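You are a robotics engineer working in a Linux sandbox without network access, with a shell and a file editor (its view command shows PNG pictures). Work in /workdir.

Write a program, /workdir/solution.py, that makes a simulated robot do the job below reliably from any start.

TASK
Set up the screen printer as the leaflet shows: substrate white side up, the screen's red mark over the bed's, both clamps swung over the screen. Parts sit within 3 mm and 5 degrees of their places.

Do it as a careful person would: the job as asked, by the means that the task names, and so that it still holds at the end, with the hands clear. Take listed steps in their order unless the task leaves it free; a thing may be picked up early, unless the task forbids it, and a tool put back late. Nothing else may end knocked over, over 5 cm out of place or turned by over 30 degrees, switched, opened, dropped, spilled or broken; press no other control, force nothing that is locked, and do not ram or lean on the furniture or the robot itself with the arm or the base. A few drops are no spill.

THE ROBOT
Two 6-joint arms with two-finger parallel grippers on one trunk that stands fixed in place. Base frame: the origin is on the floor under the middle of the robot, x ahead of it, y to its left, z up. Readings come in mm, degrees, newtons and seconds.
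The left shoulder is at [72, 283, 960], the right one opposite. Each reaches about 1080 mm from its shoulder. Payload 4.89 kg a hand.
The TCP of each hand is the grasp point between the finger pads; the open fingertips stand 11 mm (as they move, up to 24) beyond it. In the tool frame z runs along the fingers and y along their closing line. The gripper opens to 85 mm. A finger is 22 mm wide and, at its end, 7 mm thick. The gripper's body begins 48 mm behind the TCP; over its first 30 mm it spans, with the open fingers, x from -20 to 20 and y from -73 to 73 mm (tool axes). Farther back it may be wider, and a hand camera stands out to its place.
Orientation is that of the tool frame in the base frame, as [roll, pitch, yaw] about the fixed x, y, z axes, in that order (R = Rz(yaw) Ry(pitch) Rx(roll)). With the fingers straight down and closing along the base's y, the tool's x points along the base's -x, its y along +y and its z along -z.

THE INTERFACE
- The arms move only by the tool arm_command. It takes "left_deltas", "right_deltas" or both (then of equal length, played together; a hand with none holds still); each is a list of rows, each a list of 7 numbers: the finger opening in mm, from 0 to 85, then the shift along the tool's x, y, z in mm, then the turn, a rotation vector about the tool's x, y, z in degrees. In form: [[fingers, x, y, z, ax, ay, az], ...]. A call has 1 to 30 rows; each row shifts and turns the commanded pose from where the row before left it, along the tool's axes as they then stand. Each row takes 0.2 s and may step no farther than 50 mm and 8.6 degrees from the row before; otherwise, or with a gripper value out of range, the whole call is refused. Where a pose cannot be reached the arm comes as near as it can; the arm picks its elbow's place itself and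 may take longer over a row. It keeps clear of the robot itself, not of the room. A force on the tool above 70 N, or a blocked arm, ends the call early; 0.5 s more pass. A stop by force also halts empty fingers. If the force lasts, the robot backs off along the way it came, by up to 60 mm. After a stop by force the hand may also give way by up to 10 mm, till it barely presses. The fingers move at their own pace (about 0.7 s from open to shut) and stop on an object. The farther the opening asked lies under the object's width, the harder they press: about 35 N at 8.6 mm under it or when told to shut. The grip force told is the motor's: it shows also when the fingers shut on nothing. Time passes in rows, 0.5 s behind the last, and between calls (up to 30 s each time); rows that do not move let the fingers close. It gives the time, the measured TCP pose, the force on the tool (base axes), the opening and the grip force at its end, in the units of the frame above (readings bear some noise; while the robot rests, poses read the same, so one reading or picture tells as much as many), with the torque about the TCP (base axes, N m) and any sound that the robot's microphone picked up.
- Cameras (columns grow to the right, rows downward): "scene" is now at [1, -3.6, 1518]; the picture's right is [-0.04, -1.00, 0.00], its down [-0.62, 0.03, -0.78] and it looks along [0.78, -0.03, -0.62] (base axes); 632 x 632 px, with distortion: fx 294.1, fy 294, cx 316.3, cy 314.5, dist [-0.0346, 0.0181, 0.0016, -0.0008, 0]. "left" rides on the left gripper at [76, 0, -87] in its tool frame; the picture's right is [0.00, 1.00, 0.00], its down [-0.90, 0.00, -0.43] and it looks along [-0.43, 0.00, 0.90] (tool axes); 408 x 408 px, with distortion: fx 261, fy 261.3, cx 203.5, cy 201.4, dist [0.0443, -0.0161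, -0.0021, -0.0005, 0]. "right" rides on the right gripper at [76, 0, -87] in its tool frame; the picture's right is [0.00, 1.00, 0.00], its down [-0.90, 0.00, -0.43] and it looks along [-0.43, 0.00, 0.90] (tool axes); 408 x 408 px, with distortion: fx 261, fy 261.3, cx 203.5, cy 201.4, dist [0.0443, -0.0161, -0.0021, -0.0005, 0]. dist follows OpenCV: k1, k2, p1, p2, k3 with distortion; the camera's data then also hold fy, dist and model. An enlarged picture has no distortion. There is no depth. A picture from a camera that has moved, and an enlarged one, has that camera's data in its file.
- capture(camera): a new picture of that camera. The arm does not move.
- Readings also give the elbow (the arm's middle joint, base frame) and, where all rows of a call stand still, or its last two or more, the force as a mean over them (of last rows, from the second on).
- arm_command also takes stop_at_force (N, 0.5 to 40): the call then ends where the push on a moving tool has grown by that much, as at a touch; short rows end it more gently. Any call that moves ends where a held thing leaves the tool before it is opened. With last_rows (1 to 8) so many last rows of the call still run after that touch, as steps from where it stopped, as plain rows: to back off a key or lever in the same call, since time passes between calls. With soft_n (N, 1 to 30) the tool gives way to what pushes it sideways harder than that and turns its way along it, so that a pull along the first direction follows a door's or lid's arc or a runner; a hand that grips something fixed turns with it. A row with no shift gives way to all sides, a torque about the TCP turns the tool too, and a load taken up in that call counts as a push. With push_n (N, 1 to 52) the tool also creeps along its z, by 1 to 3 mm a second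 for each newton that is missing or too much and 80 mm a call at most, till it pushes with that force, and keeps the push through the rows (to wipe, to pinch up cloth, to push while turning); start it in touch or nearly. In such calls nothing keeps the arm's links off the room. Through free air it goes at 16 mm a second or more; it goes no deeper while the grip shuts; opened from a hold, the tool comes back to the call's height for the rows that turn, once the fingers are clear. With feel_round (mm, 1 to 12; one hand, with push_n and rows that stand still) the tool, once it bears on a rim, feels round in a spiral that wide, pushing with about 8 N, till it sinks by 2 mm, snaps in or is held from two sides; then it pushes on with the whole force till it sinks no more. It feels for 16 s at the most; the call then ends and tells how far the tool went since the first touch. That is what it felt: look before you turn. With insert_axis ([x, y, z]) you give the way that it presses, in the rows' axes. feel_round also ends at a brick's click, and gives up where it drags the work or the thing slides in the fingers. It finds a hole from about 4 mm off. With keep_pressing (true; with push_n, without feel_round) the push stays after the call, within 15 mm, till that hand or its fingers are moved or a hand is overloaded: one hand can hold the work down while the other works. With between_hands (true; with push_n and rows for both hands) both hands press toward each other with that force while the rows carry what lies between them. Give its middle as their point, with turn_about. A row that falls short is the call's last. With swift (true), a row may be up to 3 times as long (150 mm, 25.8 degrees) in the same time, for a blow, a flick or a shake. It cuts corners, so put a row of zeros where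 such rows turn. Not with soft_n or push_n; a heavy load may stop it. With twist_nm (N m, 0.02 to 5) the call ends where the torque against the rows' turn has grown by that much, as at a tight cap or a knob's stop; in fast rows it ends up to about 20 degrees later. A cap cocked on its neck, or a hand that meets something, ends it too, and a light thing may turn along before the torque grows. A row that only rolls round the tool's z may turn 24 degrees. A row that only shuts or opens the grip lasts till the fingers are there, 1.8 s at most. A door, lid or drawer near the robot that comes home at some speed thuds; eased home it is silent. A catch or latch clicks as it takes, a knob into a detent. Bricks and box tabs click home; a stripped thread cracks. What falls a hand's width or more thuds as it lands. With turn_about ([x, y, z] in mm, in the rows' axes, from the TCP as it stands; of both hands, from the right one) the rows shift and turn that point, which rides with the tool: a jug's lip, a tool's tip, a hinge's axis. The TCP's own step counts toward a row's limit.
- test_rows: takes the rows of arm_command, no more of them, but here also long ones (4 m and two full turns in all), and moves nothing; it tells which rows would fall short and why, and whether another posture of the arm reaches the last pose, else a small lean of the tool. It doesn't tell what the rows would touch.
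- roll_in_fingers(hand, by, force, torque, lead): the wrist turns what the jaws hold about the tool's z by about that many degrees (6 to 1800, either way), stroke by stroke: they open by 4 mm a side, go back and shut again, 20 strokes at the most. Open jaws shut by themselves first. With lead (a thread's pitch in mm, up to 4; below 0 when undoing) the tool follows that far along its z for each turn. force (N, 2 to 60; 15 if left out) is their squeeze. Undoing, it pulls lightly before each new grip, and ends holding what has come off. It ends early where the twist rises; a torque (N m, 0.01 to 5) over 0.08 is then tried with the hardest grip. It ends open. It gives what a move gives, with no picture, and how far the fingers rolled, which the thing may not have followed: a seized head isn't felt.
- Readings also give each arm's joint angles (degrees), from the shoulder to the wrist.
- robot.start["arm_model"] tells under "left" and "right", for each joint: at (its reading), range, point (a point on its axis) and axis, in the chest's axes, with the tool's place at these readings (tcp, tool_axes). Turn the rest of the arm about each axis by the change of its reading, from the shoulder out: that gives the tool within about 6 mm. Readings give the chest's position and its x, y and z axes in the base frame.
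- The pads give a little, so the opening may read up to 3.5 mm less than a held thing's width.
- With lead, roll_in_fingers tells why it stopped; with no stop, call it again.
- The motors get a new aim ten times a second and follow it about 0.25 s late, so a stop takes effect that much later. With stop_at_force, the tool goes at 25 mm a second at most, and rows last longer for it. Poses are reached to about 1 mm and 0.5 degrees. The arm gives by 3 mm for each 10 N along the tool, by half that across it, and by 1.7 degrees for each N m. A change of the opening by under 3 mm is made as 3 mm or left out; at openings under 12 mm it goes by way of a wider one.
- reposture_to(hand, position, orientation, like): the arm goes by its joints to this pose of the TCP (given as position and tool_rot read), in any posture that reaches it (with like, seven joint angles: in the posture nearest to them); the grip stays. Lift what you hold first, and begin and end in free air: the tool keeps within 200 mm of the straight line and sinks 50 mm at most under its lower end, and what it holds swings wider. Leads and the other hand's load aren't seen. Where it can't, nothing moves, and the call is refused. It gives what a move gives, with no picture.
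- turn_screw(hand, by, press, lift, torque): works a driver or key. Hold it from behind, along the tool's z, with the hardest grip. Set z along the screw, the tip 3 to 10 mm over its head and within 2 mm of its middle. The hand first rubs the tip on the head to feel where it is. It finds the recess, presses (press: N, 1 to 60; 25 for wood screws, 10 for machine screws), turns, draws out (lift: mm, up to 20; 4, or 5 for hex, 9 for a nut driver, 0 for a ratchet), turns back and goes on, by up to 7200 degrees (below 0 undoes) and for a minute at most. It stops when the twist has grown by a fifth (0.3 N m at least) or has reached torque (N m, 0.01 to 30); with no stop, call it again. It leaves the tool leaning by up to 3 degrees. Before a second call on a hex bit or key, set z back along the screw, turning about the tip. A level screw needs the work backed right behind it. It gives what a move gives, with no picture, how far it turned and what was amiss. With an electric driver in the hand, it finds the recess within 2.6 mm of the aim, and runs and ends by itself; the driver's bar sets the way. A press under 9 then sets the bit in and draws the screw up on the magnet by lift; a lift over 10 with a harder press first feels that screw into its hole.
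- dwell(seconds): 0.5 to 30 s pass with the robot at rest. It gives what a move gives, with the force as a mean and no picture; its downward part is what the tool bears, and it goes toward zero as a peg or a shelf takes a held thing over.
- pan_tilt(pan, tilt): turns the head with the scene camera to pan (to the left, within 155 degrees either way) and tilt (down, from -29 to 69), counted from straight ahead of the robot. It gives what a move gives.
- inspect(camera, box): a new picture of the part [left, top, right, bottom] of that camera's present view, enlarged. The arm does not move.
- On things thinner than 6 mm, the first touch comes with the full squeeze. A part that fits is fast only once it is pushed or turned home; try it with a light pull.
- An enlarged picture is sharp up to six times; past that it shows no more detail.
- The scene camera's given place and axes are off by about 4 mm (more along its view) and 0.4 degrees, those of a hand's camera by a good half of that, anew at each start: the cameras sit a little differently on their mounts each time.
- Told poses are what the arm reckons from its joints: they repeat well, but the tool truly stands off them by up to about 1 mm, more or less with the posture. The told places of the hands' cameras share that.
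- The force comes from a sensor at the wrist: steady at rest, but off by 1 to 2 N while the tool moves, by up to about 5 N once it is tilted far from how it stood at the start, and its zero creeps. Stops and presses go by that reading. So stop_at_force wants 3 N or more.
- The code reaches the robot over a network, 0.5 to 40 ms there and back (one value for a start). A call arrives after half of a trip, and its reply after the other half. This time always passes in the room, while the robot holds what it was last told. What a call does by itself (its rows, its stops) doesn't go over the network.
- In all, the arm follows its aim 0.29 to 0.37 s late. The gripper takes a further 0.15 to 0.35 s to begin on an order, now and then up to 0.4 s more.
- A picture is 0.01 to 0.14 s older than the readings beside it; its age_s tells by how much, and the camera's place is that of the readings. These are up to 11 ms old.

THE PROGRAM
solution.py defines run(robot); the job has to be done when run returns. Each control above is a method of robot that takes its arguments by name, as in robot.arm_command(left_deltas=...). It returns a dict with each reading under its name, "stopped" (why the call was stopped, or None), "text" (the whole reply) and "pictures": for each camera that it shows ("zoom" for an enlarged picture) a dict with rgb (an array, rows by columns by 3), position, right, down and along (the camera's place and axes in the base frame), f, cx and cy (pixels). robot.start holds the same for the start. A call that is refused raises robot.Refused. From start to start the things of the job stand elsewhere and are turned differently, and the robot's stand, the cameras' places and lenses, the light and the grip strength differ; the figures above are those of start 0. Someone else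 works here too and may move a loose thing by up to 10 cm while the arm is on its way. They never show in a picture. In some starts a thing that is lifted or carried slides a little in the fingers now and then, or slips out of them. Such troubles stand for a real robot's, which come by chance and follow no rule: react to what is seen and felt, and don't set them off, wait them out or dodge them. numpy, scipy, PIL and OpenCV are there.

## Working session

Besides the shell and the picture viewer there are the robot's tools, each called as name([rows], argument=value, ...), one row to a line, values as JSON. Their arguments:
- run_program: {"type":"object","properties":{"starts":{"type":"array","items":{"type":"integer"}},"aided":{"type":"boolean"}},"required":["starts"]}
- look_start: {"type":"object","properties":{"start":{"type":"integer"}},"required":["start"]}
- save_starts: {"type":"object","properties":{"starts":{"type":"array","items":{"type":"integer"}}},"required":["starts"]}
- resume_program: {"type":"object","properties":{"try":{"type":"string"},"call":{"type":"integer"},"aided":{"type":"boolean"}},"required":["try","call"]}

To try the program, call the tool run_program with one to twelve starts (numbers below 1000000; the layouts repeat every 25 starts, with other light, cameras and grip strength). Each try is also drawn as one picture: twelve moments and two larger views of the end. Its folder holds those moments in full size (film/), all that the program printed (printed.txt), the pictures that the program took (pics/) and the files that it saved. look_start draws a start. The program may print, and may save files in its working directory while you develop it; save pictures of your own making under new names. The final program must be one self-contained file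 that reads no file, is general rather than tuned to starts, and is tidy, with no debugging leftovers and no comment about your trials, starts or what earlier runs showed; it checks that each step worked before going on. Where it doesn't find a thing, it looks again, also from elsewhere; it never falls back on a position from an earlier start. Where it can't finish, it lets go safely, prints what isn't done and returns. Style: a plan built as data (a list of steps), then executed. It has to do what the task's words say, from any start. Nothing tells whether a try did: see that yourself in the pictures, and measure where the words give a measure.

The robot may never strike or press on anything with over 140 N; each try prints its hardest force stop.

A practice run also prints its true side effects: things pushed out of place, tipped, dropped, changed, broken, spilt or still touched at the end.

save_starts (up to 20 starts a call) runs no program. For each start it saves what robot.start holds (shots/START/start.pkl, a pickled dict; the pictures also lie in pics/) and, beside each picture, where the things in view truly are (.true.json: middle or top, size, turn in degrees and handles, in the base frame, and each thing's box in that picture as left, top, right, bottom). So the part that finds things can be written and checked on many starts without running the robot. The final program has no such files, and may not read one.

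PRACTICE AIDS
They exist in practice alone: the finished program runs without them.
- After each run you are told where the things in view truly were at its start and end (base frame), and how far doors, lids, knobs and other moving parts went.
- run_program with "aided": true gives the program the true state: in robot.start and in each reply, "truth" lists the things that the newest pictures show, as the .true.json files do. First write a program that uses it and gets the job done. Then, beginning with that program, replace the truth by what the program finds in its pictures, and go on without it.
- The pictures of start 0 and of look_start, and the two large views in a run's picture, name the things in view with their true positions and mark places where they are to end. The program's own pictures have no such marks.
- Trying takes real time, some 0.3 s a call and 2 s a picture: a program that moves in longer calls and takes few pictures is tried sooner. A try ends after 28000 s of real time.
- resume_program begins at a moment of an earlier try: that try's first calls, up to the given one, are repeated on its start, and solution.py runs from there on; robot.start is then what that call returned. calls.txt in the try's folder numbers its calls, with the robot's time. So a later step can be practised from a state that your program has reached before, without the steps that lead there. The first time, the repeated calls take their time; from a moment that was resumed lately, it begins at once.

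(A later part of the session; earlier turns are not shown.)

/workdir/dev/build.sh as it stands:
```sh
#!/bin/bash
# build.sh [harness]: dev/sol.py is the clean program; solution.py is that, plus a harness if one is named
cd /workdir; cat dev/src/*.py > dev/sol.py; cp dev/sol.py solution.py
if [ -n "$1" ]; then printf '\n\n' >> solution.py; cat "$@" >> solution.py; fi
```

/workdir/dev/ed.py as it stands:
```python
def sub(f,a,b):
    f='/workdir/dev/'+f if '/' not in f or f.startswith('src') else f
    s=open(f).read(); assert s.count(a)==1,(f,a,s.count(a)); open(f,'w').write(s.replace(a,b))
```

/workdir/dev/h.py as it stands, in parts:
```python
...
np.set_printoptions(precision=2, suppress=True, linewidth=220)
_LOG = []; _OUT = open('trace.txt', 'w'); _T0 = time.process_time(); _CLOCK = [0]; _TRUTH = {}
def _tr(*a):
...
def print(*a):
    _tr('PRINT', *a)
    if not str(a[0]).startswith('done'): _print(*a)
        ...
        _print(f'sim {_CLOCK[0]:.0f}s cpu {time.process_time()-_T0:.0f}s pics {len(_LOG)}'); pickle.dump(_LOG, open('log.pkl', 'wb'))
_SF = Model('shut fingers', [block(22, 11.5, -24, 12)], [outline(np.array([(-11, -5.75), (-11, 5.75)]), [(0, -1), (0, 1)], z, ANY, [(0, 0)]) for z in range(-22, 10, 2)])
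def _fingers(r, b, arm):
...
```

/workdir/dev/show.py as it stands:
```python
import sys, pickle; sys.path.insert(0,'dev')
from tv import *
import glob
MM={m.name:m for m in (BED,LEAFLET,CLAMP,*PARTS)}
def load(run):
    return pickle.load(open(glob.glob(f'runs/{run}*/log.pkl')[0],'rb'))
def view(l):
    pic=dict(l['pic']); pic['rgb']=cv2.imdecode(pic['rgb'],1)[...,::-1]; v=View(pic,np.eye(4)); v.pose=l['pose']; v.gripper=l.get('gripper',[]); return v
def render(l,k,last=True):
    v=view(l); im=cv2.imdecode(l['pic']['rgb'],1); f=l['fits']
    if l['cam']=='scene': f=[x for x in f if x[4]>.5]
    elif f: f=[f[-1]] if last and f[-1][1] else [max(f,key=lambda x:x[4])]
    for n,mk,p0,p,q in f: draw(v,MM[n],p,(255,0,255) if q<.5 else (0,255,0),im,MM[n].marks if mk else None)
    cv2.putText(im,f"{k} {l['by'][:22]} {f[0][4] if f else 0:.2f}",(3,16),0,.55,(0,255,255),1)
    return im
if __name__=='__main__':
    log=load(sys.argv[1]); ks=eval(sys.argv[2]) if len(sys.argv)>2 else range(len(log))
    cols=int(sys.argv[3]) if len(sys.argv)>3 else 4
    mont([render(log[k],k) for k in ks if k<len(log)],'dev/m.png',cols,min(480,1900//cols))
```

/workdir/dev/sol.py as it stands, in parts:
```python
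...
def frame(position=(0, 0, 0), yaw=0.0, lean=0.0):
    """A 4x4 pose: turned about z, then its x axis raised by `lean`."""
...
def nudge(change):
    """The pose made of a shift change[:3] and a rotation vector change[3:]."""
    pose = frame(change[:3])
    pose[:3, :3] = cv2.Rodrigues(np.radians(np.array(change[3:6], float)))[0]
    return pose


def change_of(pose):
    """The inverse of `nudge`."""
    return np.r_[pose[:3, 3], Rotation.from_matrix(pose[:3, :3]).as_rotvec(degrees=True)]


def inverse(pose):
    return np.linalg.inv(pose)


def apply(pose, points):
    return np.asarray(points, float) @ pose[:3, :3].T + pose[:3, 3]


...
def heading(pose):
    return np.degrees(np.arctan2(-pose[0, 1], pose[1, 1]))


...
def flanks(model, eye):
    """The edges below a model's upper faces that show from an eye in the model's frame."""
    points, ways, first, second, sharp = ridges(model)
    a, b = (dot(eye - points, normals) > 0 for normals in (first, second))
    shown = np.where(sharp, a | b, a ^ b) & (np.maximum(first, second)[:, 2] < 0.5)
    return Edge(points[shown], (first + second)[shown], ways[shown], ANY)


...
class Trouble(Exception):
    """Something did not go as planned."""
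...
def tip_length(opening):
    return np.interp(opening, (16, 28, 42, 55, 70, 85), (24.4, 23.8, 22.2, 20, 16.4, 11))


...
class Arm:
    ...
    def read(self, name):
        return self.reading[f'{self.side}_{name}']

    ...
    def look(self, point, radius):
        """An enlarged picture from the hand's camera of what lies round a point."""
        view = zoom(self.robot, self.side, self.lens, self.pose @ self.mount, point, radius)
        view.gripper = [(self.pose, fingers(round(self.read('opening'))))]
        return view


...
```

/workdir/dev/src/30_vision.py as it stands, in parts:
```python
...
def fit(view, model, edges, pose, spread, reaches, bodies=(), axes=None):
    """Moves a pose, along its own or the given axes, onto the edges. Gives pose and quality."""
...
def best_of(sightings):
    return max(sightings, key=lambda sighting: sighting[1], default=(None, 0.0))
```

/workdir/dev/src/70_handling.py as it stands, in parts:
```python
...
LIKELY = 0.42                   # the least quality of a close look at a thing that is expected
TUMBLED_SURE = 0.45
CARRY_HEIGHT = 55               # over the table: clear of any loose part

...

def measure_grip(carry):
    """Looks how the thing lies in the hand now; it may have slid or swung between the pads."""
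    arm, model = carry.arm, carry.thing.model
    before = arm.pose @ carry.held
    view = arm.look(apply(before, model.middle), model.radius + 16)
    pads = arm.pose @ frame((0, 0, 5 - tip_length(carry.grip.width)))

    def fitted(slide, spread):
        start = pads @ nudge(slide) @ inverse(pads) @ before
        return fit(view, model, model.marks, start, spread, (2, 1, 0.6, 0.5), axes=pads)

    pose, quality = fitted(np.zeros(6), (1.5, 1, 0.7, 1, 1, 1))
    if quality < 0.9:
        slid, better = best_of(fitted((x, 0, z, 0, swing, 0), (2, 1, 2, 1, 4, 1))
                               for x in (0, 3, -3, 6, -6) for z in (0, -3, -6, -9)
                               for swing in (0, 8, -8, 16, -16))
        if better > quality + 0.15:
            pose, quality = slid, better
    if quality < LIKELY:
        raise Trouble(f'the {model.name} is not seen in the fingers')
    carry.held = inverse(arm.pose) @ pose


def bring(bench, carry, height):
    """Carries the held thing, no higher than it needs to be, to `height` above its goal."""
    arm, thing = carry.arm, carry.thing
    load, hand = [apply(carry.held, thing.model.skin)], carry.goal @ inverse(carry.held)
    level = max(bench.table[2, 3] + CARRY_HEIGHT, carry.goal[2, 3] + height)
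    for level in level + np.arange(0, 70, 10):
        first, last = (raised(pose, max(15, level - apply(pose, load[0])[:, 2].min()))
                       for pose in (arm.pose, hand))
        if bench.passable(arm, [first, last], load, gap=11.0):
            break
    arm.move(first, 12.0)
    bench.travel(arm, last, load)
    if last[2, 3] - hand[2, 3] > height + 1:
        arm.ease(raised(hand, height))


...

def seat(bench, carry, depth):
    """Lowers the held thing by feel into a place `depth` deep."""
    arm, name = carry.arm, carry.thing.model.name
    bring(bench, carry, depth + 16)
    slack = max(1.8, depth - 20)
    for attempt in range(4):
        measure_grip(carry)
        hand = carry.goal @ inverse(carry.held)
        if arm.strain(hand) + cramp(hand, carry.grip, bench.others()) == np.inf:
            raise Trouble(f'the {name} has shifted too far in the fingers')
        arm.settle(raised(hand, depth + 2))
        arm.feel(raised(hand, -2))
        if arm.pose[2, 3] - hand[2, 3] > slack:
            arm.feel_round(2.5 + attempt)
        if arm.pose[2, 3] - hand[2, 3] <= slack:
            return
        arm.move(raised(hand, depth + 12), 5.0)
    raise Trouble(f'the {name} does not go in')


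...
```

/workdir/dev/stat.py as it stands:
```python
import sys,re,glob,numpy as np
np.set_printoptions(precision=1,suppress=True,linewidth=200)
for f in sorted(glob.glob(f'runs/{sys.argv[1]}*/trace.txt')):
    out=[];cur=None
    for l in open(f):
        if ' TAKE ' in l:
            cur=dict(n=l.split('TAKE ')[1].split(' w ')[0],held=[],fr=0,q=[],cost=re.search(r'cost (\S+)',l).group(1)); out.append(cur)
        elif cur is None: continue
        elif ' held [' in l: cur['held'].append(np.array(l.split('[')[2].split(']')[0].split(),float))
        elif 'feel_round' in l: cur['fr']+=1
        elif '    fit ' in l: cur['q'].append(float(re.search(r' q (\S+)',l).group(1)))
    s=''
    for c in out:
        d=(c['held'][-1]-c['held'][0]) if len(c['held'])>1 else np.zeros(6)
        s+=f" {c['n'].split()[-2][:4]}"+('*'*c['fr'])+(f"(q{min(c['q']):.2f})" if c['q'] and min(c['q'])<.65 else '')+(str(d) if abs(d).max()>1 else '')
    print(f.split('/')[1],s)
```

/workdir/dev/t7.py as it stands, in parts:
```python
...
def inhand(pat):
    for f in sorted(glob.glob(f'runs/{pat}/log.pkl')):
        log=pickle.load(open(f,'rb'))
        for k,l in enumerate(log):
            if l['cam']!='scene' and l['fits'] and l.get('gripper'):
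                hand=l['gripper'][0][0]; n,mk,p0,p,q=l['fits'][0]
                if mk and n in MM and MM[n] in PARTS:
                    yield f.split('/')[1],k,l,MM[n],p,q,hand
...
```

View /workdir/dev/m.png

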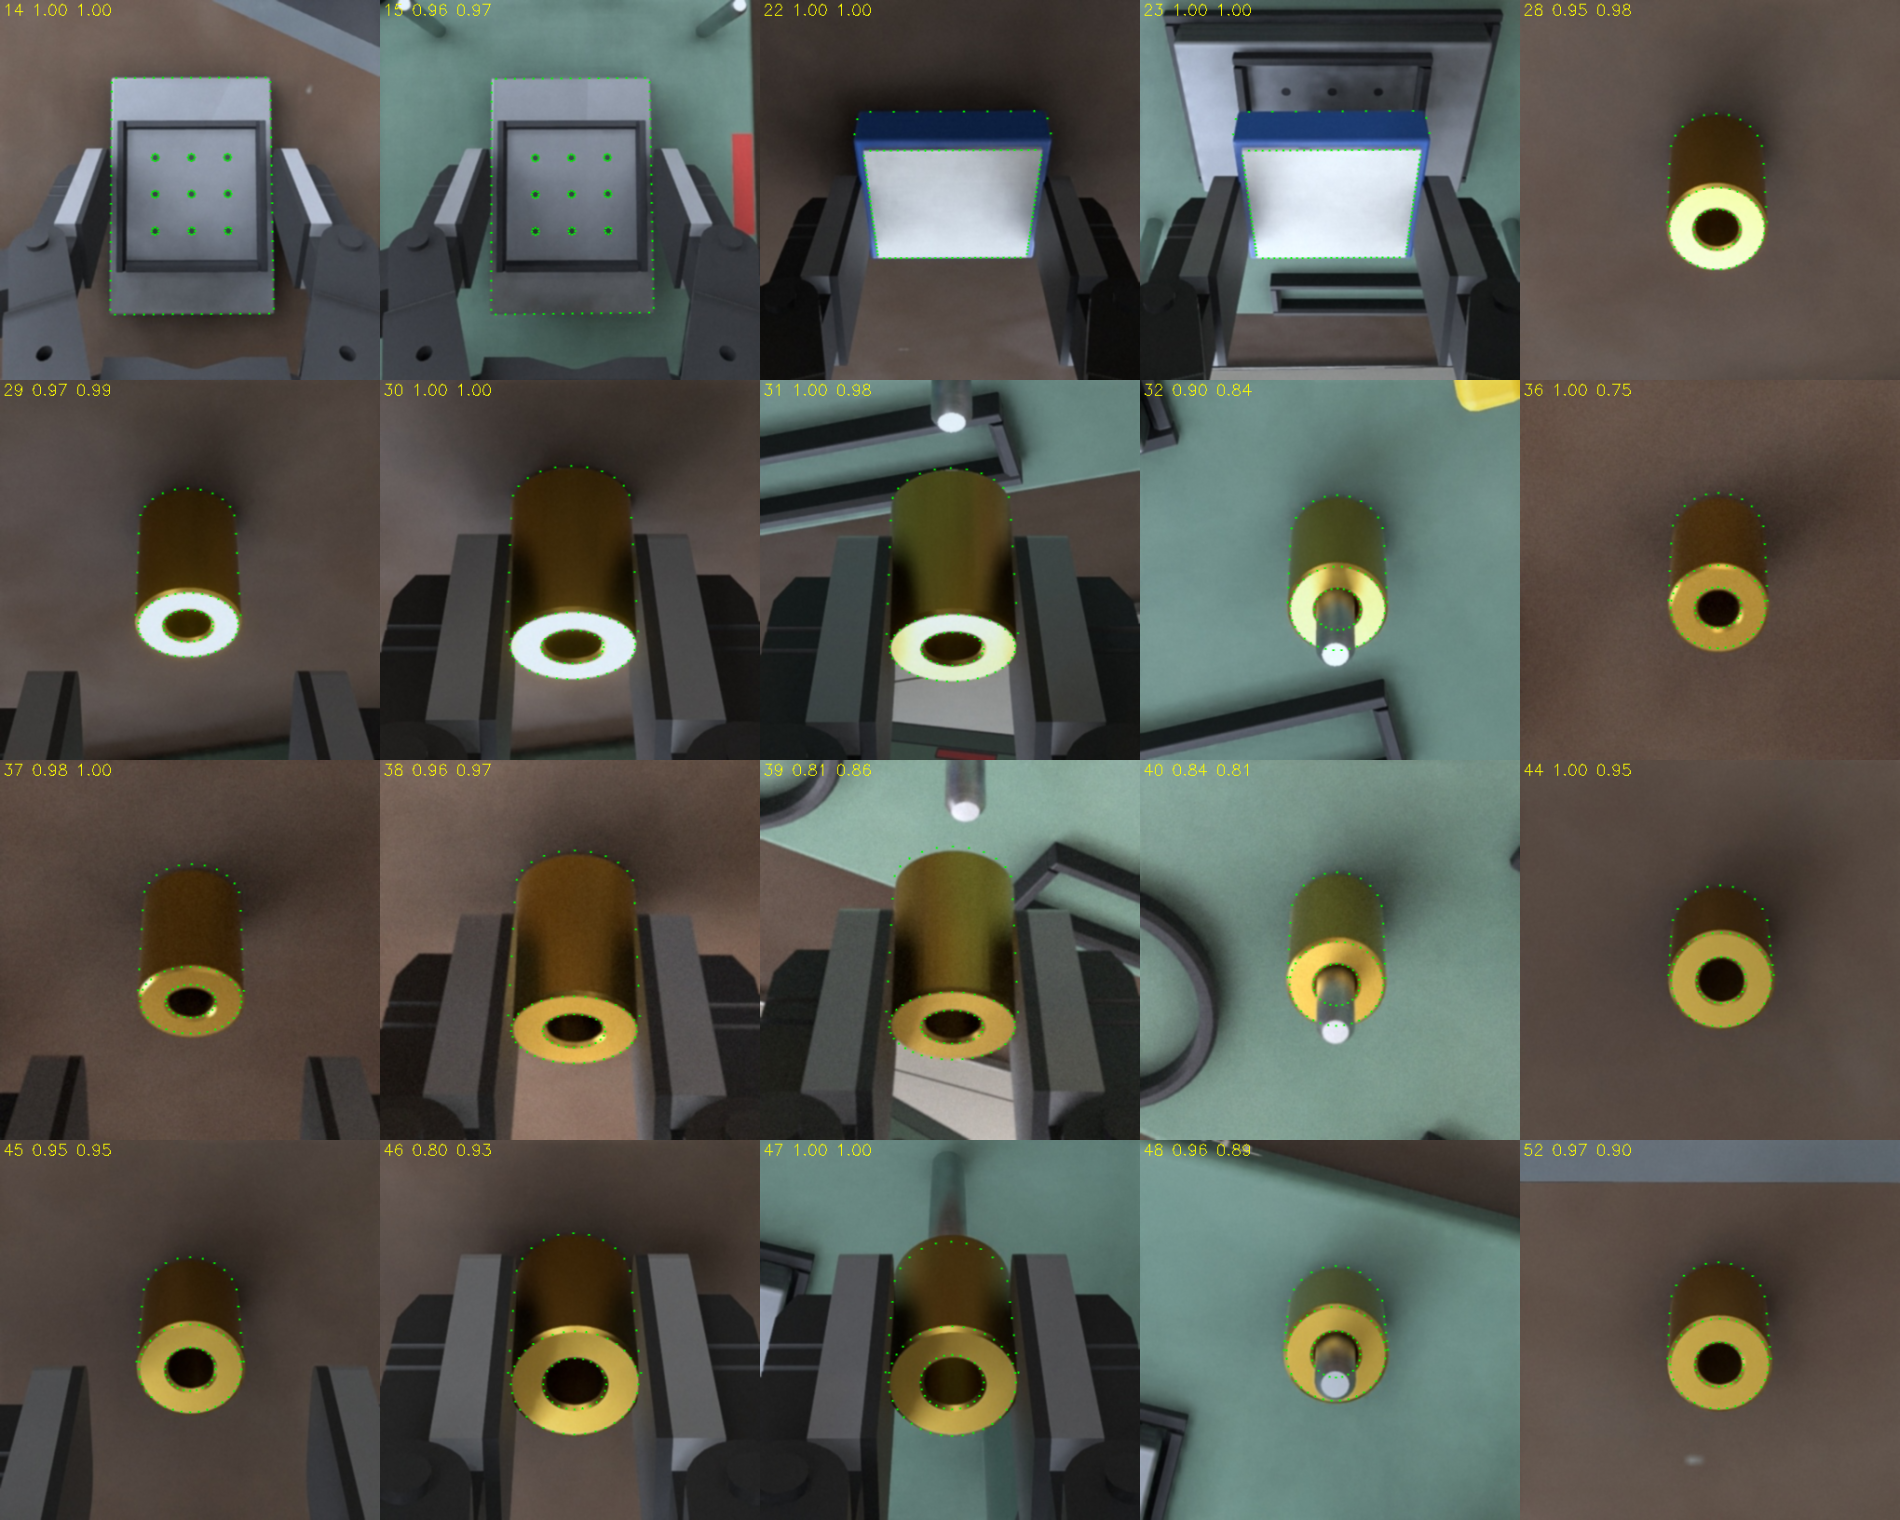

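```bash
cd /workdir && cat > dev/t8.py <<'E'
from show import *
def inhand(pat):
    for f in sorted(glob.glob(f'runs/{pat}/log.pkl')):
        log=pickle.load(open(f,'rb')); tr=open(f.replace('log.pkl','trace.txt')).read().split('\n'); H=None
        for i,line in enumerate(tr):
            if ' TAKE ' in line: H=None; w=float(line.split(' w ')[1].split()[0])
            if '  held [' in line:
                j=i-1
                while '  pic ' not in tr[j]: j-=1
                k=int(tr[j].split('pic ')[1].split()[0]); l=log[k]; hand=l['gripper'][0][0]; n,mk,p0,p,q=l['fits'][0]
                first=H is None
                if first: H=inverse(hand)@p0
                yield f.split('/')[1],k,l,MM[n],hand@H,hand,w,first
def measure(view,model,before,pads,flank=True):
    edges=model.marks+[flanks(model,apply(inverse(before),view.pose[:3,3]))]*flank
    def fitted(slide,spread):
        start=pads@nudge(slide)@inverse(pads)@before
        return fit(view,model,edges,start,spread,(2,1,.6,.5),axes=pads)
    pose,q=fitted(np.zeros(6),TIGHT); q0=q
    if q<.9:
        slid,better=best_of(fitted((x,0,z,0,s,0),(2,1,2,1,4,1)) for x in (0,3,-3,6,-6) for z in (0,-3,-6,-9) for s in (0,8,-8,16,-16))
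        if better>q+.15: pose,q=slid,better
    return pose,q,q0
TIGHT=(.7,1,.5,1,.7,1)
if __name__=='__main__':
    rng=np.random.default_rng(0); R={}
    for run,k,l,m,p,hand,w,first in inhand(sys.argv[1]):
        if first: continue
        v=view(l); pads=hand@frame((0,0,5-tip_length(w)))
        err=lambda P:np.r_[hand[:3,0]@(P[:3,3]-p[:3,3]) if 0 else (inverse(frame(yaw=heading(hand)))[:3,:3]@(P[:3,3]-p[:3,3])),change_of(inverse(pads)@P@inverse(p)@pads)[4]]
        P,q,q0=measure(v,m,p,pads); s=f'{run} {k} {m.name[-6:]} q {q0:.2f} {q:.2f} {err(P)}'
        R.setdefault(m.name,[]).append(np.r_[err(P),q])
        if len(sys.argv)>2:
            sl=np.array([rng.normal()*2,0,rng.uniform(0,7),0,rng.normal()*7,0])*rng.uniform(.2,1); b=pads@nudge(sl)@inverse(pads)@p
            P,q,q0=measure(v,m,b,pads); s+=f' | slide {err(b)} q {q0:.2f} {q:.2f} {err(P)}'
            if abs(err(P)[0])>1.2 or abs(err(P)[2])>1.5 or abs(err(P)[3])>3: print(s,flush=True)
            R[m.name][-1]=np.r_[err(P),q]
        elif abs(err(P)).max()>1.3 or q<.7: print(s,flush=True)
    np.set_printoptions(precision=2)
    for n,r in R.items(): print(n,len(r),np.mean(r,0),np.std(r,0))
E
time python dev/t8.py '014*'; time python dev/t8.py '014*' s
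```

```text
014_start11 112 ueegee q 0.68 0.68 [ 0.3  0.4 -0.1  0. ]
014_start11 128 ueegee q 0.70 0.92 [-10.9   0.3   0.9  18.5]
014_start7 134 ueegee q 0.64 0.81 [-9.4  0.2 -6.9 27.2]
vacuum nest 4 [-0.12  0.22 -0.08  0.27  0.94] [0.09 0.22 0.24 0.17 0.03]
substrate 4 [ 0.13  0.08 -0.2  -0.05  1.  ] [0.08 0.33 0.13 0.09 0.  ]
spacer 16 [ 0.37  0.1   0.05 -0.23  0.96] [0.25 0.24 0.15 0.07 0.06]
screen 4 [ 0.09 -0.06 -0.23  0.02  0.93] [0.19 0.29 0.08 0.06 0.03]
squeegee 12 [-1.65  0.12 -0.65  3.88  0.8 ] [3.84 0.37 1.9  8.68 0.06]
paste pot 3 [0.32 0.07 0.11 0.03 0.84] [0.1  0.23 0.09 0.06 0.03]
014_start10 47 spacer q 0.89 0.89 [ 0.1 -0.3 -0.1 -0.3] | slide [-0.7  0.   2.1  1.6] q 0.79 1.00 [-0.2 -0.3  1.5 -3.3]
014_start10 77 ueegee q 0.73 0.73 [ 0.   0.8 -0.2  0.1] | slide [-0.9  0.   1.9 -3.6] q 0.65 0.65 [-1.2 -0.2  1.3 -3.7]
014_start10 93 ueegee q 0.89 0.89 [ 0.1  0.5 -0.2 -0.1] | slide [-0.9 -0.   2.2  0.7] q 0.28 0.94 [-14.   -0.2   1.2  28.2]
014_start11 40 spacer q 1.00 1.00 [ 0.6  0.1  0.3 -0.2] | slide [ 0.8 -0.   0.1 -2.9] q 1.00 1.00 [ 1.2  0.1  0.5 -2.4]
014_start11 80 ueegee q 0.75 0.75 [-0.1 -0.1 -0.2  0.3] | slide [0.4 0.  1.3 0.3] q 0.63 0.84 [-11.2  -0.2  -4.7  24.9]
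014_start11 87 ueegee q 0.83 0.83 [-0.3  0.1 -0.3  0.3] | slide [-3.2 -0.   7.7 12.7] q 0.25 0.90 [-10.9   0.3  -0.4  25.9]
014_start11 112 ueegee q 0.68 0.68 [ 0.3  0.4 -0.1  0. ] | slide [-1.9  0.   1.   0.2] q 0.70 0.70 [-2.7 -0.1  0.   0.5]
014_start11 128 ueegee q 0.70 0.92 [-10.9   0.3   0.9  18.5] | slide [-0.7 -0.   4.1 -2.1] q 0.27 0.90 [-11.7   0.5   1.2  19. ]
014_start11 135 ueegee q 0.79 0.79 [ 0.8 -0.1 -0.3 -0.3] | slide [-5.2 -0.   4.   3.2] q 0.20 0.83 [-5.2  0.1 -0.8 11.7]
014_start11 143 te pot q 0.81 0.81 [ 0.4 -0.2  0.   0.1] | slide [-2.  -0.1  5.5 -1.8] q 0.71 0.71 [-2.6 -0.2  4.9 -2.4]
014_start3 31 spacer q 0.98 0.98 [ 0.2 -0.1 -0.1 -0.3] | slide [-0.7  0.   4.  -0.7] q 0.02 1.00 [ 2.3 -0.1 -1.2 -1.3]
014_start3 39 spacer q 0.79 0.79 [ 0.5  0.1  0.3 -0.1] | slide [ 0.5  0.   5.2 -3.9] q 0.10 0.88 [ 4.   0.4 -2.1  0.2]
014_start7 31 spacer q 1.00 1.00 [ 0.8 -0.1  0.1 -0.2] | slide [  6.2   0.    3.  -14.5] q 0.47 1.00 [ 1.3 -0.1 -0.5 -0.9]
014_start7 77 ueegee q 0.75 0.75 [ 0.1 -0.3 -0.1  0.2] | slide [ 0.5 -0.   2.  -4.9] q 0.69 0.69 [ 0.2  0.4  1.2 -4.6]
014_start7 93 ueegee q 0.82 0.82 [-0.8  0.5 -0.1  0.5] | slide [ 0.3  0.   2.3 -1.5] q 0.47 0.81 [-1.6  0.5 -0.2  2.7]
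014_start7 118 ueegee q 0.77 0.77 [ 0.1 -0.4 -0.2  0. ] | slide [-0.6  0.   3.3  0.3] q 0.30 0.82 [ 2.2 -0.6  0.5 -3.1]
014_start7 134 ueegee q 0.64 0.81 [-9.4  0.2 -6.9 27.2] | slide [-0.9  0.   2.9  6.8] q 0.14 0.84 [-7.   0.1 -6.7 23.9]
vacuum nest 4 [-0.07  0.23 -0.11  0.42  0.95] [0.31 0.21 0.54 0.4  0.03]
substrate 4 [ 0.12  0.08 -0.19 -0.04  1.  ] [0.05 0.32 0.2  0.19 0.  ]
spacer 16 [ 0.64  0.13  0.26 -1.32  0.98] [1.13 0.26 0.89 1.21 0.03]
screen 4 [ 0.2  -0.02 -0.34 -0.04  0.94] [0.15 0.28 0.13 0.09 0.03]
squeegee 12 [-5.33  0.07 -0.58 10.45  0.81] [ 5.26  0.33  2.42 12.58  0.09]
paste pot 3 [-0.55  0.1   1.74 -1.24  0.84] [1.42 0.22 2.2  1.01 0.11]
real	0m43.297s
user	0m42.327s
sys	0m0.145s

real	1m46.517s
user	1m46.134s
sys	0m0.144s
```

```bash
cd /workdir && cat /tmp/bash_jobs.1000/25e53f4a3524/stdout | tail -3 | cut -c1-300; python - <<'E'
s=open('dev/t8.py').read()
a=s.index('def measure('); b=s.index("if __name__")
s=s[:a]+'''def measure(view,model,before,pads,flank=True):
    edges=model.marks+[flanks(model,apply(inverse(before),view.pose[:3,3]))]*flank
    def fitted(slide,spread):
        start=pads@nudge(slide)@inverse(pads)@before
        pose,q=fit(view,model,edges,start,spread,(2,1,.6,.5),axes=pads)
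        return pose,q-abs(change_of(inverse(pads)@pose@inverse(before)@pads))@(0.04,0,0.01,0,0.01,0)
    pose,q=fitted(np.zeros(6),TIGHT); q0=q
    if q<.9:
        slid,better=best_of(fitted((x,0,z,0,s,0),(1,1,3,1,4,1)) for x in (0,3,-3) for z in (0,-2.5,-5,-7.5,-10) for s in (0,6,-6,12,-12))
        if better>q+.06: pose,q=slid,better
    return pose,q,q0
TIGHT=(.4,1,.7,1,.7,1)
'''+s[b:]
s=s.replace("pads=hand@frame((0,0,5-tip_length(w)))","pads=frame(apply(hand,(0,0,5-tip_length(w))),heading(hand))").replace("rng.normal()*2,0,rng.uniform(0,7),0,rng.normal()*7","rng.normal()*1,0,rng.uniform(0,8),0,rng.normal()*6")
open('dev/t8.py','w').write(s)
E
(python dev/t8.py '014*' > /tmp/a.txt &  python dev/t8.py '014*' s > /tmp/b.txt; wait); cat /tmp/a.txt /tmp/b.txt
```

```text
squeegee fail 0.12 cost>40 0.22
paste pot fail 0.00 cost>40 0.00
4 [835.   0.]  | nes r78 l-38 c38 | sub r42 l8 c3 | spa l16 l15 c10 | spa r16 l15 c10 | spa l16 l0 c6 | spa r16 l0 c9 | scr l16 l0 c1 | C l8 l0 c3 | C r8 l0 c3 | squ r80 l22 c28 | pot r38 l22 c6 34
014_start10 47 spacer q 0.88 0.98 [ 0.4 -0.4 -0.  -1.7]
014_start11 112 ueegee q 0.66 0.66 [ 0.1  0.4 -0.1  0.1]
014_start11 128 ueegee q 0.67 0.67 [0.1 0.1 0.1 0. ]
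014_start7 47 spacer q 0.85 0.96 [ 0.6  0.4  0.9 -3.1]
014_start7 134 ueegee q 0.59 0.59 [ 0.1  0.5 -1.5  0. ]
vacuum nest 4 [-0.09  0.22 -0.12  0.25  0.93] [0.05 0.22 0.28 0.15 0.03]
substrate 4 [ 0.13  0.08 -0.21 -0.05  0.99] [0.06 0.33 0.15 0.11 0.  ]
spacer 16 [ 0.29  0.11  0.23 -0.54  0.97] [0.22 0.25 0.31 0.81 0.05]
screen 4 [ 0.1  -0.06 -0.24  0.02  0.92] [0.16 0.29 0.06 0.06 0.04]
squeegee 12 [ 0.08  0.15 -0.28  0.07  0.75] [0.19 0.4  0.38 0.2  0.07]
paste pot 3 [0.15 0.06 0.2  0.05 0.84] [0.05 0.21 0.07 0.09 0.02]
014_start10 77 ueegee q 0.73 0.73 [-0.   0.8 -0.2  0.2] | slide [ 0.6  0.   3.  -3.1] q 0.27 0.65 [ 2.1  0.4 -0.  -1.3]
014_start11 112 ueegee q 0.66 0.66 [ 0.1  0.4 -0.1  0.1] | slide [-0.4  0.   2.2  0.2] q 0.28 0.69 [-1.7  0.5 -0.5  2.4]
014_start11 128 ueegee q 0.67 0.67 [0.1 0.1 0.1 0. ] | slide [ 0.7 -0.   4.9 -1.8] q 0.07 0.63 [-1.7  0.2  0.2  2.2]
014_start3 39 spacer q 0.73 0.81 [ 0.9  0.2  0.2 -0.8] | slide [ 1.7  0.   5.8 -3.4] q 0.25 0.80 [ 1.5  0.4  0.5 -2.7]
014_start3 77 ueegee q 0.79 0.79 [ 0.3 -0.4 -0.1 -0.3] | slide [ 0.3 -0.   1.8  0.2] q 0.35 0.76 [ 1.1  0.   0.3 -4.1]
014_start7 31 spacer q 0.98 0.98 [ 0.4 -0.1  0.5 -0. ] | slide [  4.    0.    3.8 -12.5] q 0.56 0.81 [ 1.5 -0.1 -1.1 -0.5]
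014_start7 77 ueegee q 0.76 0.76 [ 0.1 -0.4 -0.1  0.2] | slide [ 1.2 -0.   2.3 -4.2] q 0.68 0.68 [ 1.   0.3  1.1 -4. ]
014_start7 93 ueegee q 0.77 0.77 [-0.2  0.6 -0.3  0.2] | slide [ 0.6 -0.   2.6 -1.3] q 0.26 0.71 [ 0.8  0.5  0.  -3.1]
014_start7 118 ueegee q 0.77 0.77 [ 0.1 -0.4 -0.2  0. ] | slide [ 0.8 -0.   3.3  0.2] q 0.27 0.73 [ 2.1 -0.6  0.5 -2.9]
014_start7 134 ueegee q 0.59 0.59 [ 0.1  0.5 -1.5  0. ] | slide [-0.1  0.   1.8  5.8] q 0.16 0.56 [ 0.6  0.2 -2.   1.5]
vacuum nest 4 [-0.16  0.22 -0.02  0.51  0.88] [0.16 0.22 0.4  0.33 0.01]
substrate 4 [ 0.08  0.1  -0.16 -0.01  0.9 ] [0.23 0.3  0.43 0.3  0.04]
spacer 16 [ 0.39  0.13  0.4  -1.27  0.94] [0.55 0.27 0.58 1.05 0.06]
screen 4 [ 0.2  -0.03 -0.29 -0.01  0.83] [0.13 0.29 0.09 0.11 0.06]
squeegee 12 [ 0.38  0.13 -0.17 -0.54  0.69] [1.19 0.32 0.7  2.34 0.07]
paste pot 3 [ 0.31  0.09  0.18 -0.31  0.8 ] [0.14 0.22 0.07 0.51 0.08]
```

```bash
cd /workdir/dev && python - <<'E'
from ed import sub
s=open('src/70_handling.py').read()
a=s.index('def measure_grip('); b=s.index('def bring(')
s=s[:a]+'''def measure_grip(carry):
    """Looks how the thing lies in the hand now; it may have slid or swung between the pads."""
    arm, model = carry.arm, carry.thing.model
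    before = arm.pose @ carry.held
    view = arm.look(apply(before, model.middle), model.radius + 16)
    edges = model.marks + [flanks(model, apply(inverse(before), view.pose[:3, 3]))]
    pads = frame(apply(arm.pose, (0, 0, 5 - tip_length(carry.grip.width))), heading(arm.pose))

    def fitted(slide, spread):
        start = pads @ nudge(slide) @ inverse(pads) @ before
        pose, quality = fit(view, model, edges, start, spread, (2, 1, 0.6, 0.5), axes=pads)
        slide = change_of(inverse(pads) @ pose @ inverse(before) @ pads)
        return pose, quality - abs(slide) @ SLIDE_DOUBT

    pose, quality = fitted(np.zeros(6), (0.4, 1, 0.7, 1, 0.7, 1))
    if quality < 0.88:
        slid, better = best_of(
            fitted((x, 0, z, 0, swing, 0), (1, 1, 3, 1, 4, 1))
            for x, z, swing in product((0, 3, -3), (0, -2.5, -5, -7.5, -10), (0, 6, -6, 12, -12)))
        if better > quality + 0.1:
            pose, quality = slid, better
    if quality < LIKELY:
        raise Trouble(f'the {model.name} is not seen in the fingers')
    carry.held = inverse(arm.pose) @ pose


'''+s[b:]
open('src/70_handling.py','w').write(s)
sub('src/70_handling.py','''            measure_grip(carry)
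            seat(bench, carry, depth)''','''            seat(bench, carry, depth)''')
sub('src/70_handling.py','''CARRY_HEIGHT =''','''SLIDE_DOUBT = (0.04, 0, 0.01, 0, 0.01, 0)   # the quality that a slide must gain, by mm and degree
CARRY_HEIGHT =''')
s=open('h.py').read(); s=s[:s.index('_SF = Model')]; open('h.py','w').write(s)
s=open('stat.py').read().replace("d=(c['held'][-1]-c['held'][0]) if len(c['held'])>1 else np.zeros(6)","d=c['held'][-1] if c['held'] else np.zeros(6)").replace("abs(d).max()>1 ","abs(d).max()>1.5 "); open('stat.py','w').write(s)
E
cd ..; dev/build.sh dev/h.py; python -c "import solution"; rm -f trace.txt
```

```text
(no output)
```

run_program(starts=[4,7,11,0,1,2])

```text
start 4: the program ran to its end; ended at 619 s after 296 calls; force stops 0; side effects: none; picture: runs/015_start4/film.png
truly, at the start (base frame, mm): vacuum nest middle [1005.0, -36.0, 746.0], turned -85.0 degrees; blank substrate middle [703.0, -65.0, 745.0], turned -166.0 degrees; spacer middle [763.0, 162.0, 751.0], turned -176.0 degrees; spacer middle [739.0, 52.0, 751.0], turned 144.0 degrees; spacer middle [735.0, 272.0, 751.0], turned 22.0 degrees; spacer middle [702.0, 227.0, 751.0], turned 128.0 degrees; printing screen middle [876.0, 233.0, 747.0], turned -174.0 degrees; squeegee middle [753.0, -278.0, 756.0], turned -25.0 degrees; paste pot middle [824.0, -180.0, 758.0], turned -93.0 degrees; right swing clamp middle [826.0, -92.0, 803.0], turned to 0.0 degrees (shut 0.0, open 90.0); red probe middle [699.0, -384.0, 749.0], turned 0.0 degrees; left swing clamp middle [826.0, 92.0, 803.0], turned to 0.0 degrees (shut 0.0, open 90.0); red probe middle [699.0, -426.0, 749.0], turned 0.0 degrees
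truly, at the end (base frame, mm): blank substrate middle [835.0, 0.0, 771.0], turned -180.0 degrees; spacer middle [781.0, 62.0, 767.0], turned -145.0 degrees; spacer middle [781.0, -62.0, 767.0], turned 128.0 degrees; spacer middle [889.0, 61.0, 767.0], turned 7.0 degrees; spacer middle [889.0, -63.0, 767.0], turned 119.0 degrees; printing screen middle [835.0, 0.0, 785.0], turned -90.0 degrees; squeegee middle [929.0, 19.0, 772.0], turned -90.0 degrees; paste pot middle [922.0, -92.0, 774.0], turned -108.0 degrees
truly, parts that move: right swing clamp turns from 0 (shut) to 90 (open) degrees: 0 at the start, 0 to 89.8 on the way, 89.8 at the end; left swing clamp turns from 0 (shut) to 90 (open) degrees: 0 at the start, 0 to 90 on the way, 90 at the end
right clamp over the screen: the clamp is not all the way over
sim 619s cpu 100s pics 82

start 7: the program ran to its end; ended at 616 s after 296 calls; force stops 0; side effects: none; picture: runs/015_start7/film.png
truly, at the start (base frame, mm): vacuum nest middle [732.0, -183.0, 746.0], turned 97.0 degrees; blank substrate middle [654.0, -92.0, 745.0], turned 159.0 degrees; spacer middle [587.0, 170.0, 751.0], turned 72.0 degrees; spacer middle [648.0, 309.0, 751.0], turned 140.0 degrees; spacer middle [864.0, 283.0, 751.0], turned -103.0 degrees; spacer middle [925.0, -23.0, 751.0], turned 16.0 degrees; printing screen middle [756.0, 232.0, 747.0], turned 96.0 degrees; squeegee middle [647.0, 67.0, 756.0], turned 33.0 degrees; paste pot middle [878.0, -214.0, 758.0], turned -5.0 degrees; right swing clamp middle [776.0, -92.0, 803.0], turned to 0.0 degrees (shut 0.0, open 90.0); left swing clamp middle [776.0, 92.0, 803.0], turned to 0.0 degrees (shut 0.0, open 90.0); red probe middle [649.0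, -384.0, 749.0], turned 0.0 degrees; red probe middle [649.0, -426.0, 749.0], turned 0.0 degrees
truly, at the end (base frame, mm): vacuum nest middle [785.0, 0.0, 762.0], turned 90.0 degrees; blank substrate middle [785.0, -1.0, 771.0], turned -180.0 degrees; spacer middle [839.0, -63.0, 767.0], turned 42.0 degrees; spacer middle [731.0, 61.0, 767.0], turned 153.0 degrees; spacer middle [839.0, 61.0, 767.0], turned -119.0 degrees; spacer middle [731.0, -63.0, 767.0], turned 25.0 degrees; printing screen middle [785.0, 0.0, 785.0], turned -90.0 degrees; squeegee middle [879.0, 20.0, 772.0], turned 90.0 degrees; paste pot middle [873.0, -93.0, 774.0], turned -5.0 degrees; red probe middle [649.0, -510.0, 749.0], turned 0.0 degrees; red probe middle [649.0, -468.0, 749.0], turned 0.0 degrees; thumb nut middle [660.0, -572.0, 747.0], turned -90.0 degrees; red probe middle [649.0, -426.0, 749.0], turned 0.0 degrees; red probe middle [649.0, -384.0, 749.0], turned 0.0 degrees; needle guard middle [660.0, -660.0, 753.0], turned -90.0 degrees
truly, parts that move: right swing clamp turns from 0 (shut) to 90 (open) degrees: 0 at the start, 0 to 89.9 on the way, 89.9 at the end; left swing clamp turns from 0 (shut) to 90 (open) degrees: 0 at the start, 0 to 89.7 on the way, 89.7 at the end
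spacer on pin 3: the spacer is not where it was
screen on the pins: stopped in row 9 (left hand): the held thing left the tool; the commanded pose is now the measured one
sim 616s cpu 114s pics 86

start 11: the program ran to its end; ended at 611 s after 277 calls; force stops 0; side effects: none; picture: runs/015_start11/film.png
truly, at the start (base frame, mm): vacuum nest middle [777.0, -307.0, 746.0], turned 119.0 degrees; blank substrate middle [940.0, -273.0, 745.0], turned -81.0 degrees; spacer middle [758.0, 245.0, 751.0], turned -173.0 degrees; spacer middle [690.0, 47.0, 751.0], turned -1.0 degrees; spacer middle [744.0, -13.0, 751.0], turned -32.0 degrees; spacer middle [740.0, 202.0, 751.0], turned 60.0 degrees; printing screen middle [865.0, 170.0, 747.0], turned -83.0 degrees; squeegee middle [665.0, -234.0, 756.0], turned 117.0 degrees; paste pot middle [697.0, -139.0, 758.0], turned -25.0 degrees; left swing clamp middle [826.0, 42.0, 803.0], turned to 0.0 degrees (shut 0.0, open 90.0); right swing clamp middle [826.0, -142.0, 803.0], turned to 0.0 degrees (shut 0.0, open 90.0); red probe middle [699.0, -434.0, 749.0], turned 0.0 degrees; red probe middle [699.0, -476.0, 749.0], turned 0.0 degrees
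truly, at the end (base frame, mm): spacer middle [781.0, 12.0, 767.0], turned -159.0 degrees; spacer middle [889.0, 12.0, 767.0], turned -17.0 degrees; spacer middle [781.0, -113.0, 767.0], turned -50.0 degrees; spacer middle [889.0, -113.0, 767.0], turned 30.0 degrees; printing screen middle [835.0, -51.0, 785.0], turned -90.0 degrees; squeegee middle [929.0, -31.0, 772.0], turned 90.0 degrees; paste pot middle [923.0, -142.0, 774.0], turned -40.0 degrees
truly, parts that move: left swing clamp turns from 0 (shut) to 90 (open) degrees: 0 at the start, 0 to 90 on the way, 90 at the end; right swing clamp turns from 0 (shut) to 90 (open) degrees: 0 at the start, 0 to 89.6 on the way, 89.6 at the end
sim 611s cpu 123s pics 78

start 0: the program ran to its end; ended at 591 s after 272 calls; force stops 0; side effects: none; picture: runs/015_start0/film.png
truly, at the start (base frame, mm): vacuum nest middle [725.0, -325.0, 746.0], turned -125.0 degrees; blank substrate middle [733.0, -184.0, 745.0], turned -20.0 degrees; spacer middle [1022.0, 264.0, 751.0], turned -161.0 degrees; spacer middle [701.0, -29.0, 751.0], turned -52.0 degrees; spacer middle [691.0, 84.0, 751.0], turned 61.0 degrees; spacer middle [645.0, 147.0, 751.0], turned -52.0 degrees; printing screen middle [857.0, 166.0, 747.0], turned 15.0 degrees; squeegee middle [650.0, -50.0, 756.0], turned -90.0 degrees; paste pot middle [667.0, -240.0, 758.0], turned -86.0 degrees; left swing clamp middle [826.0, 42.0, 803.0], turned to 0.0 degrees (shut 0.0, open 90.0); right swing clamp middle [826.0, -142.0, 803.0], turned to 0.0 degrees (shut 0.0, open 90.0); red probe middle [699.0, -434.0, 749.0], turned 0.0 degrees; red probe middle [699.0, -476.0, 749.0], turned 0.0 degrees
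truly, at the end (base frame, mm): spacer middle [781.0, -113.0, 767.0], turned -175.0 degrees; spacer middle [889.0, -113.0, 767.0], turned 48.0 degrees; spacer middle [888.0, 12.0, 767.0], turned -67.0 degrees; printing screen middle [834.0, -51.0, 785.0], turned -90.0 degrees; squeegee middle [929.0, -30.0, 772.0], turned -90.0 degrees; paste pot middle [922.0, -143.0, 774.0], turned -86.0 degrees
truly, parts that move: left swing clamp turns from 0 (shut) to 90 (open) degrees: 0 at the start, 0 to 89.4 on the way, 89.4 at the end; right swing clamp turns from 0 (shut) to 90 (open) degrees: 0 at the start, 0 to 90 on the way, 90 at the end
sim 591s cpu 102s pics 76

start 1: the program ran to its end; ended at 616 s after 288 calls; force stops 0; side effects: none; picture: runs/015_start1/film.png
truly, at the start (base frame, mm): vacuum nest middle [779.0, -368.0, 746.0], turned -132.0 degrees; blank substrate middle [969.0, -361.0, 745.0], turned -58.0 degrees; spacer middle [633.0, 119.0, 751.0], turned 40.0 degrees; spacer middle [677.0, -82.0, 751.0], turned -2.0 degrees; spacer middle [634.0, -206.0, 751.0], turned 163.0 degrees; spacer middle [723.0, -40.0, 751.0], turned 119.0 degrees; printing screen middle [846.0, 127.0, 747.0], turned -164.0 degrees; squeegee middle [723.0, -113.0, 756.0], turned -96.0 degrees; paste pot middle [990.0, -148.0, 758.0], turned 125.0 degrees; left swing clamp middle [826.0, -8.0, 803.0], turned to 0.0 degrees (shut 0.0, open 90.0); right swing clamp middle [825.0, -192.0, 803.0], turned to 0.0 degrees (shut 0.0, open 90.0); red probe middle [699.0, -484.0, 749.0], turned 0.0 degrees
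truly, at the end (base frame, mm): spacer middle [889.0, -163.0, 767.0], turned 25.0 degrees; spacer middle [781.0, -38.0, 767.0], turned 160.0 degrees; printing screen middle [835.0, -100.0, 785.0], turned -90.0 degrees; squeegee middle [929.0, -80.0, 772.0], turned -90.0 degrees; paste pot middle [922.0, -192.0, 774.0], turned 66.0 degrees
truly, parts that move: left swing clamp turns from 0 (shut) to 90 (open) degrees: 0 at the start, 0 to 90 on the way, 90 at the end; right swing clamp turns from 0 (shut) to 90 (open) degrees: 0 at the start, 0 to 89.7 on the way, 89.7 at the end
nest in the bed's frame: stopped in row 6 (right hand): the held thing left the tool; the commanded pose is now the measured one
sim 616s cpu 106s pics 81

start 2: the program ran to its end; ended at 588 s after 273 calls; force stops 0; side effects: none; picture: runs/015_start2/film.png
truly, at the start (base frame, mm): vacuum nest middle [871.0, -242.0, 746.0], turned -87.0 degrees; blank substrate middle [632.0, -60.0, 745.0], turned -57.0 degrees; spacer middle [712.0, 236.0, 751.0], turned -30.0 degrees; spacer middle [777.0, 231.0, 751.0], turned 38.0 degrees; spacer middle [655.0, 137.0, 751.0], turned 0.0 degrees; spacer middle [943.0, -1.0, 751.0], turned 42.0 degrees; printing screen middle [964.0, 235.0, 747.0], turned -86.0 degrees; squeegee middle [651.0, 32.0, 756.0], turned -157.0 degrees; paste pot middle [647.0, -209.0, 758.0], turned 166.0 degrees; right swing clamp middle [776.0, -92.0, 803.0], turned to 0.0 degrees (shut 0.0, open 90.0); red probe middle [649.0, -384.0, 749.0], turned 0.0 degrees; left swing clamp middle [776.0, 92.0, 803.0], turned to 0.0 degrees (shut 0.0, open 90.0); red probe middle [649.0, -426.0, 749.0], turned 0.0 degrees; red probe middle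 [649.0, -468.0, 749.0], turned 0.0 degrees; probe board middle [830.0, -431.0, 751.0], turned 0.0 degrees; red probe middle [649.0, -510.0, 749.0], turned 0.0 degrees
truly, at the end (base frame, mm): vacuum nest middle [785.0, 0.0, 762.0], turned 90.0 degrees; blank substrate middle [785.0, 0.0, 771.0], turned -90.0 degrees; spacer middle [839.0, -62.0, 767.0], turned -59.0 degrees; spacer middle [731.0, 61.0, 767.0], turned 52.0 degrees; spacer middle [839.0, 62.0, 767.0], turned -1.0 degrees; spacer middle [731.0, -63.0, 767.0], turned 27.0 degrees; printing screen middle [786.0, 0.0, 785.0], turned -90.0 degrees; squeegee middle [879.0, 19.0, 772.0], turned 90.0 degrees; paste pot middle [873.0, -92.0, 774.0], turned 166.0 degrees; red probe middle [649.0, -510.0, 749.0], turned 0.0 degrees; red probe middle [649.0, -468.0, 749.0], turned 0.0 degrees; thumb nut middle [660.0, -572.0, 747.0], turned -90.0 degrees; red probe middle [649.0, -426.0, 749.0], turned 0.0 degrees; red probe middle [649.0, -384.0, 749.0], turned 0.0 degrees; needle guard middle [660.0, -660.0, 753.0], turned -90.0 degrees
truly, parts that move: right swing clamp turns from 0 (shut) to 90 (open) degrees: 0 at the start, 0 to 89.7 on the way, 89.7 at the end; left swing clamp turns from 0 (shut) to 90 (open) degrees: 0 at the start, 0 to 90 on the way, 90 at the end
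sim 588s cpu 99s pics 76
```

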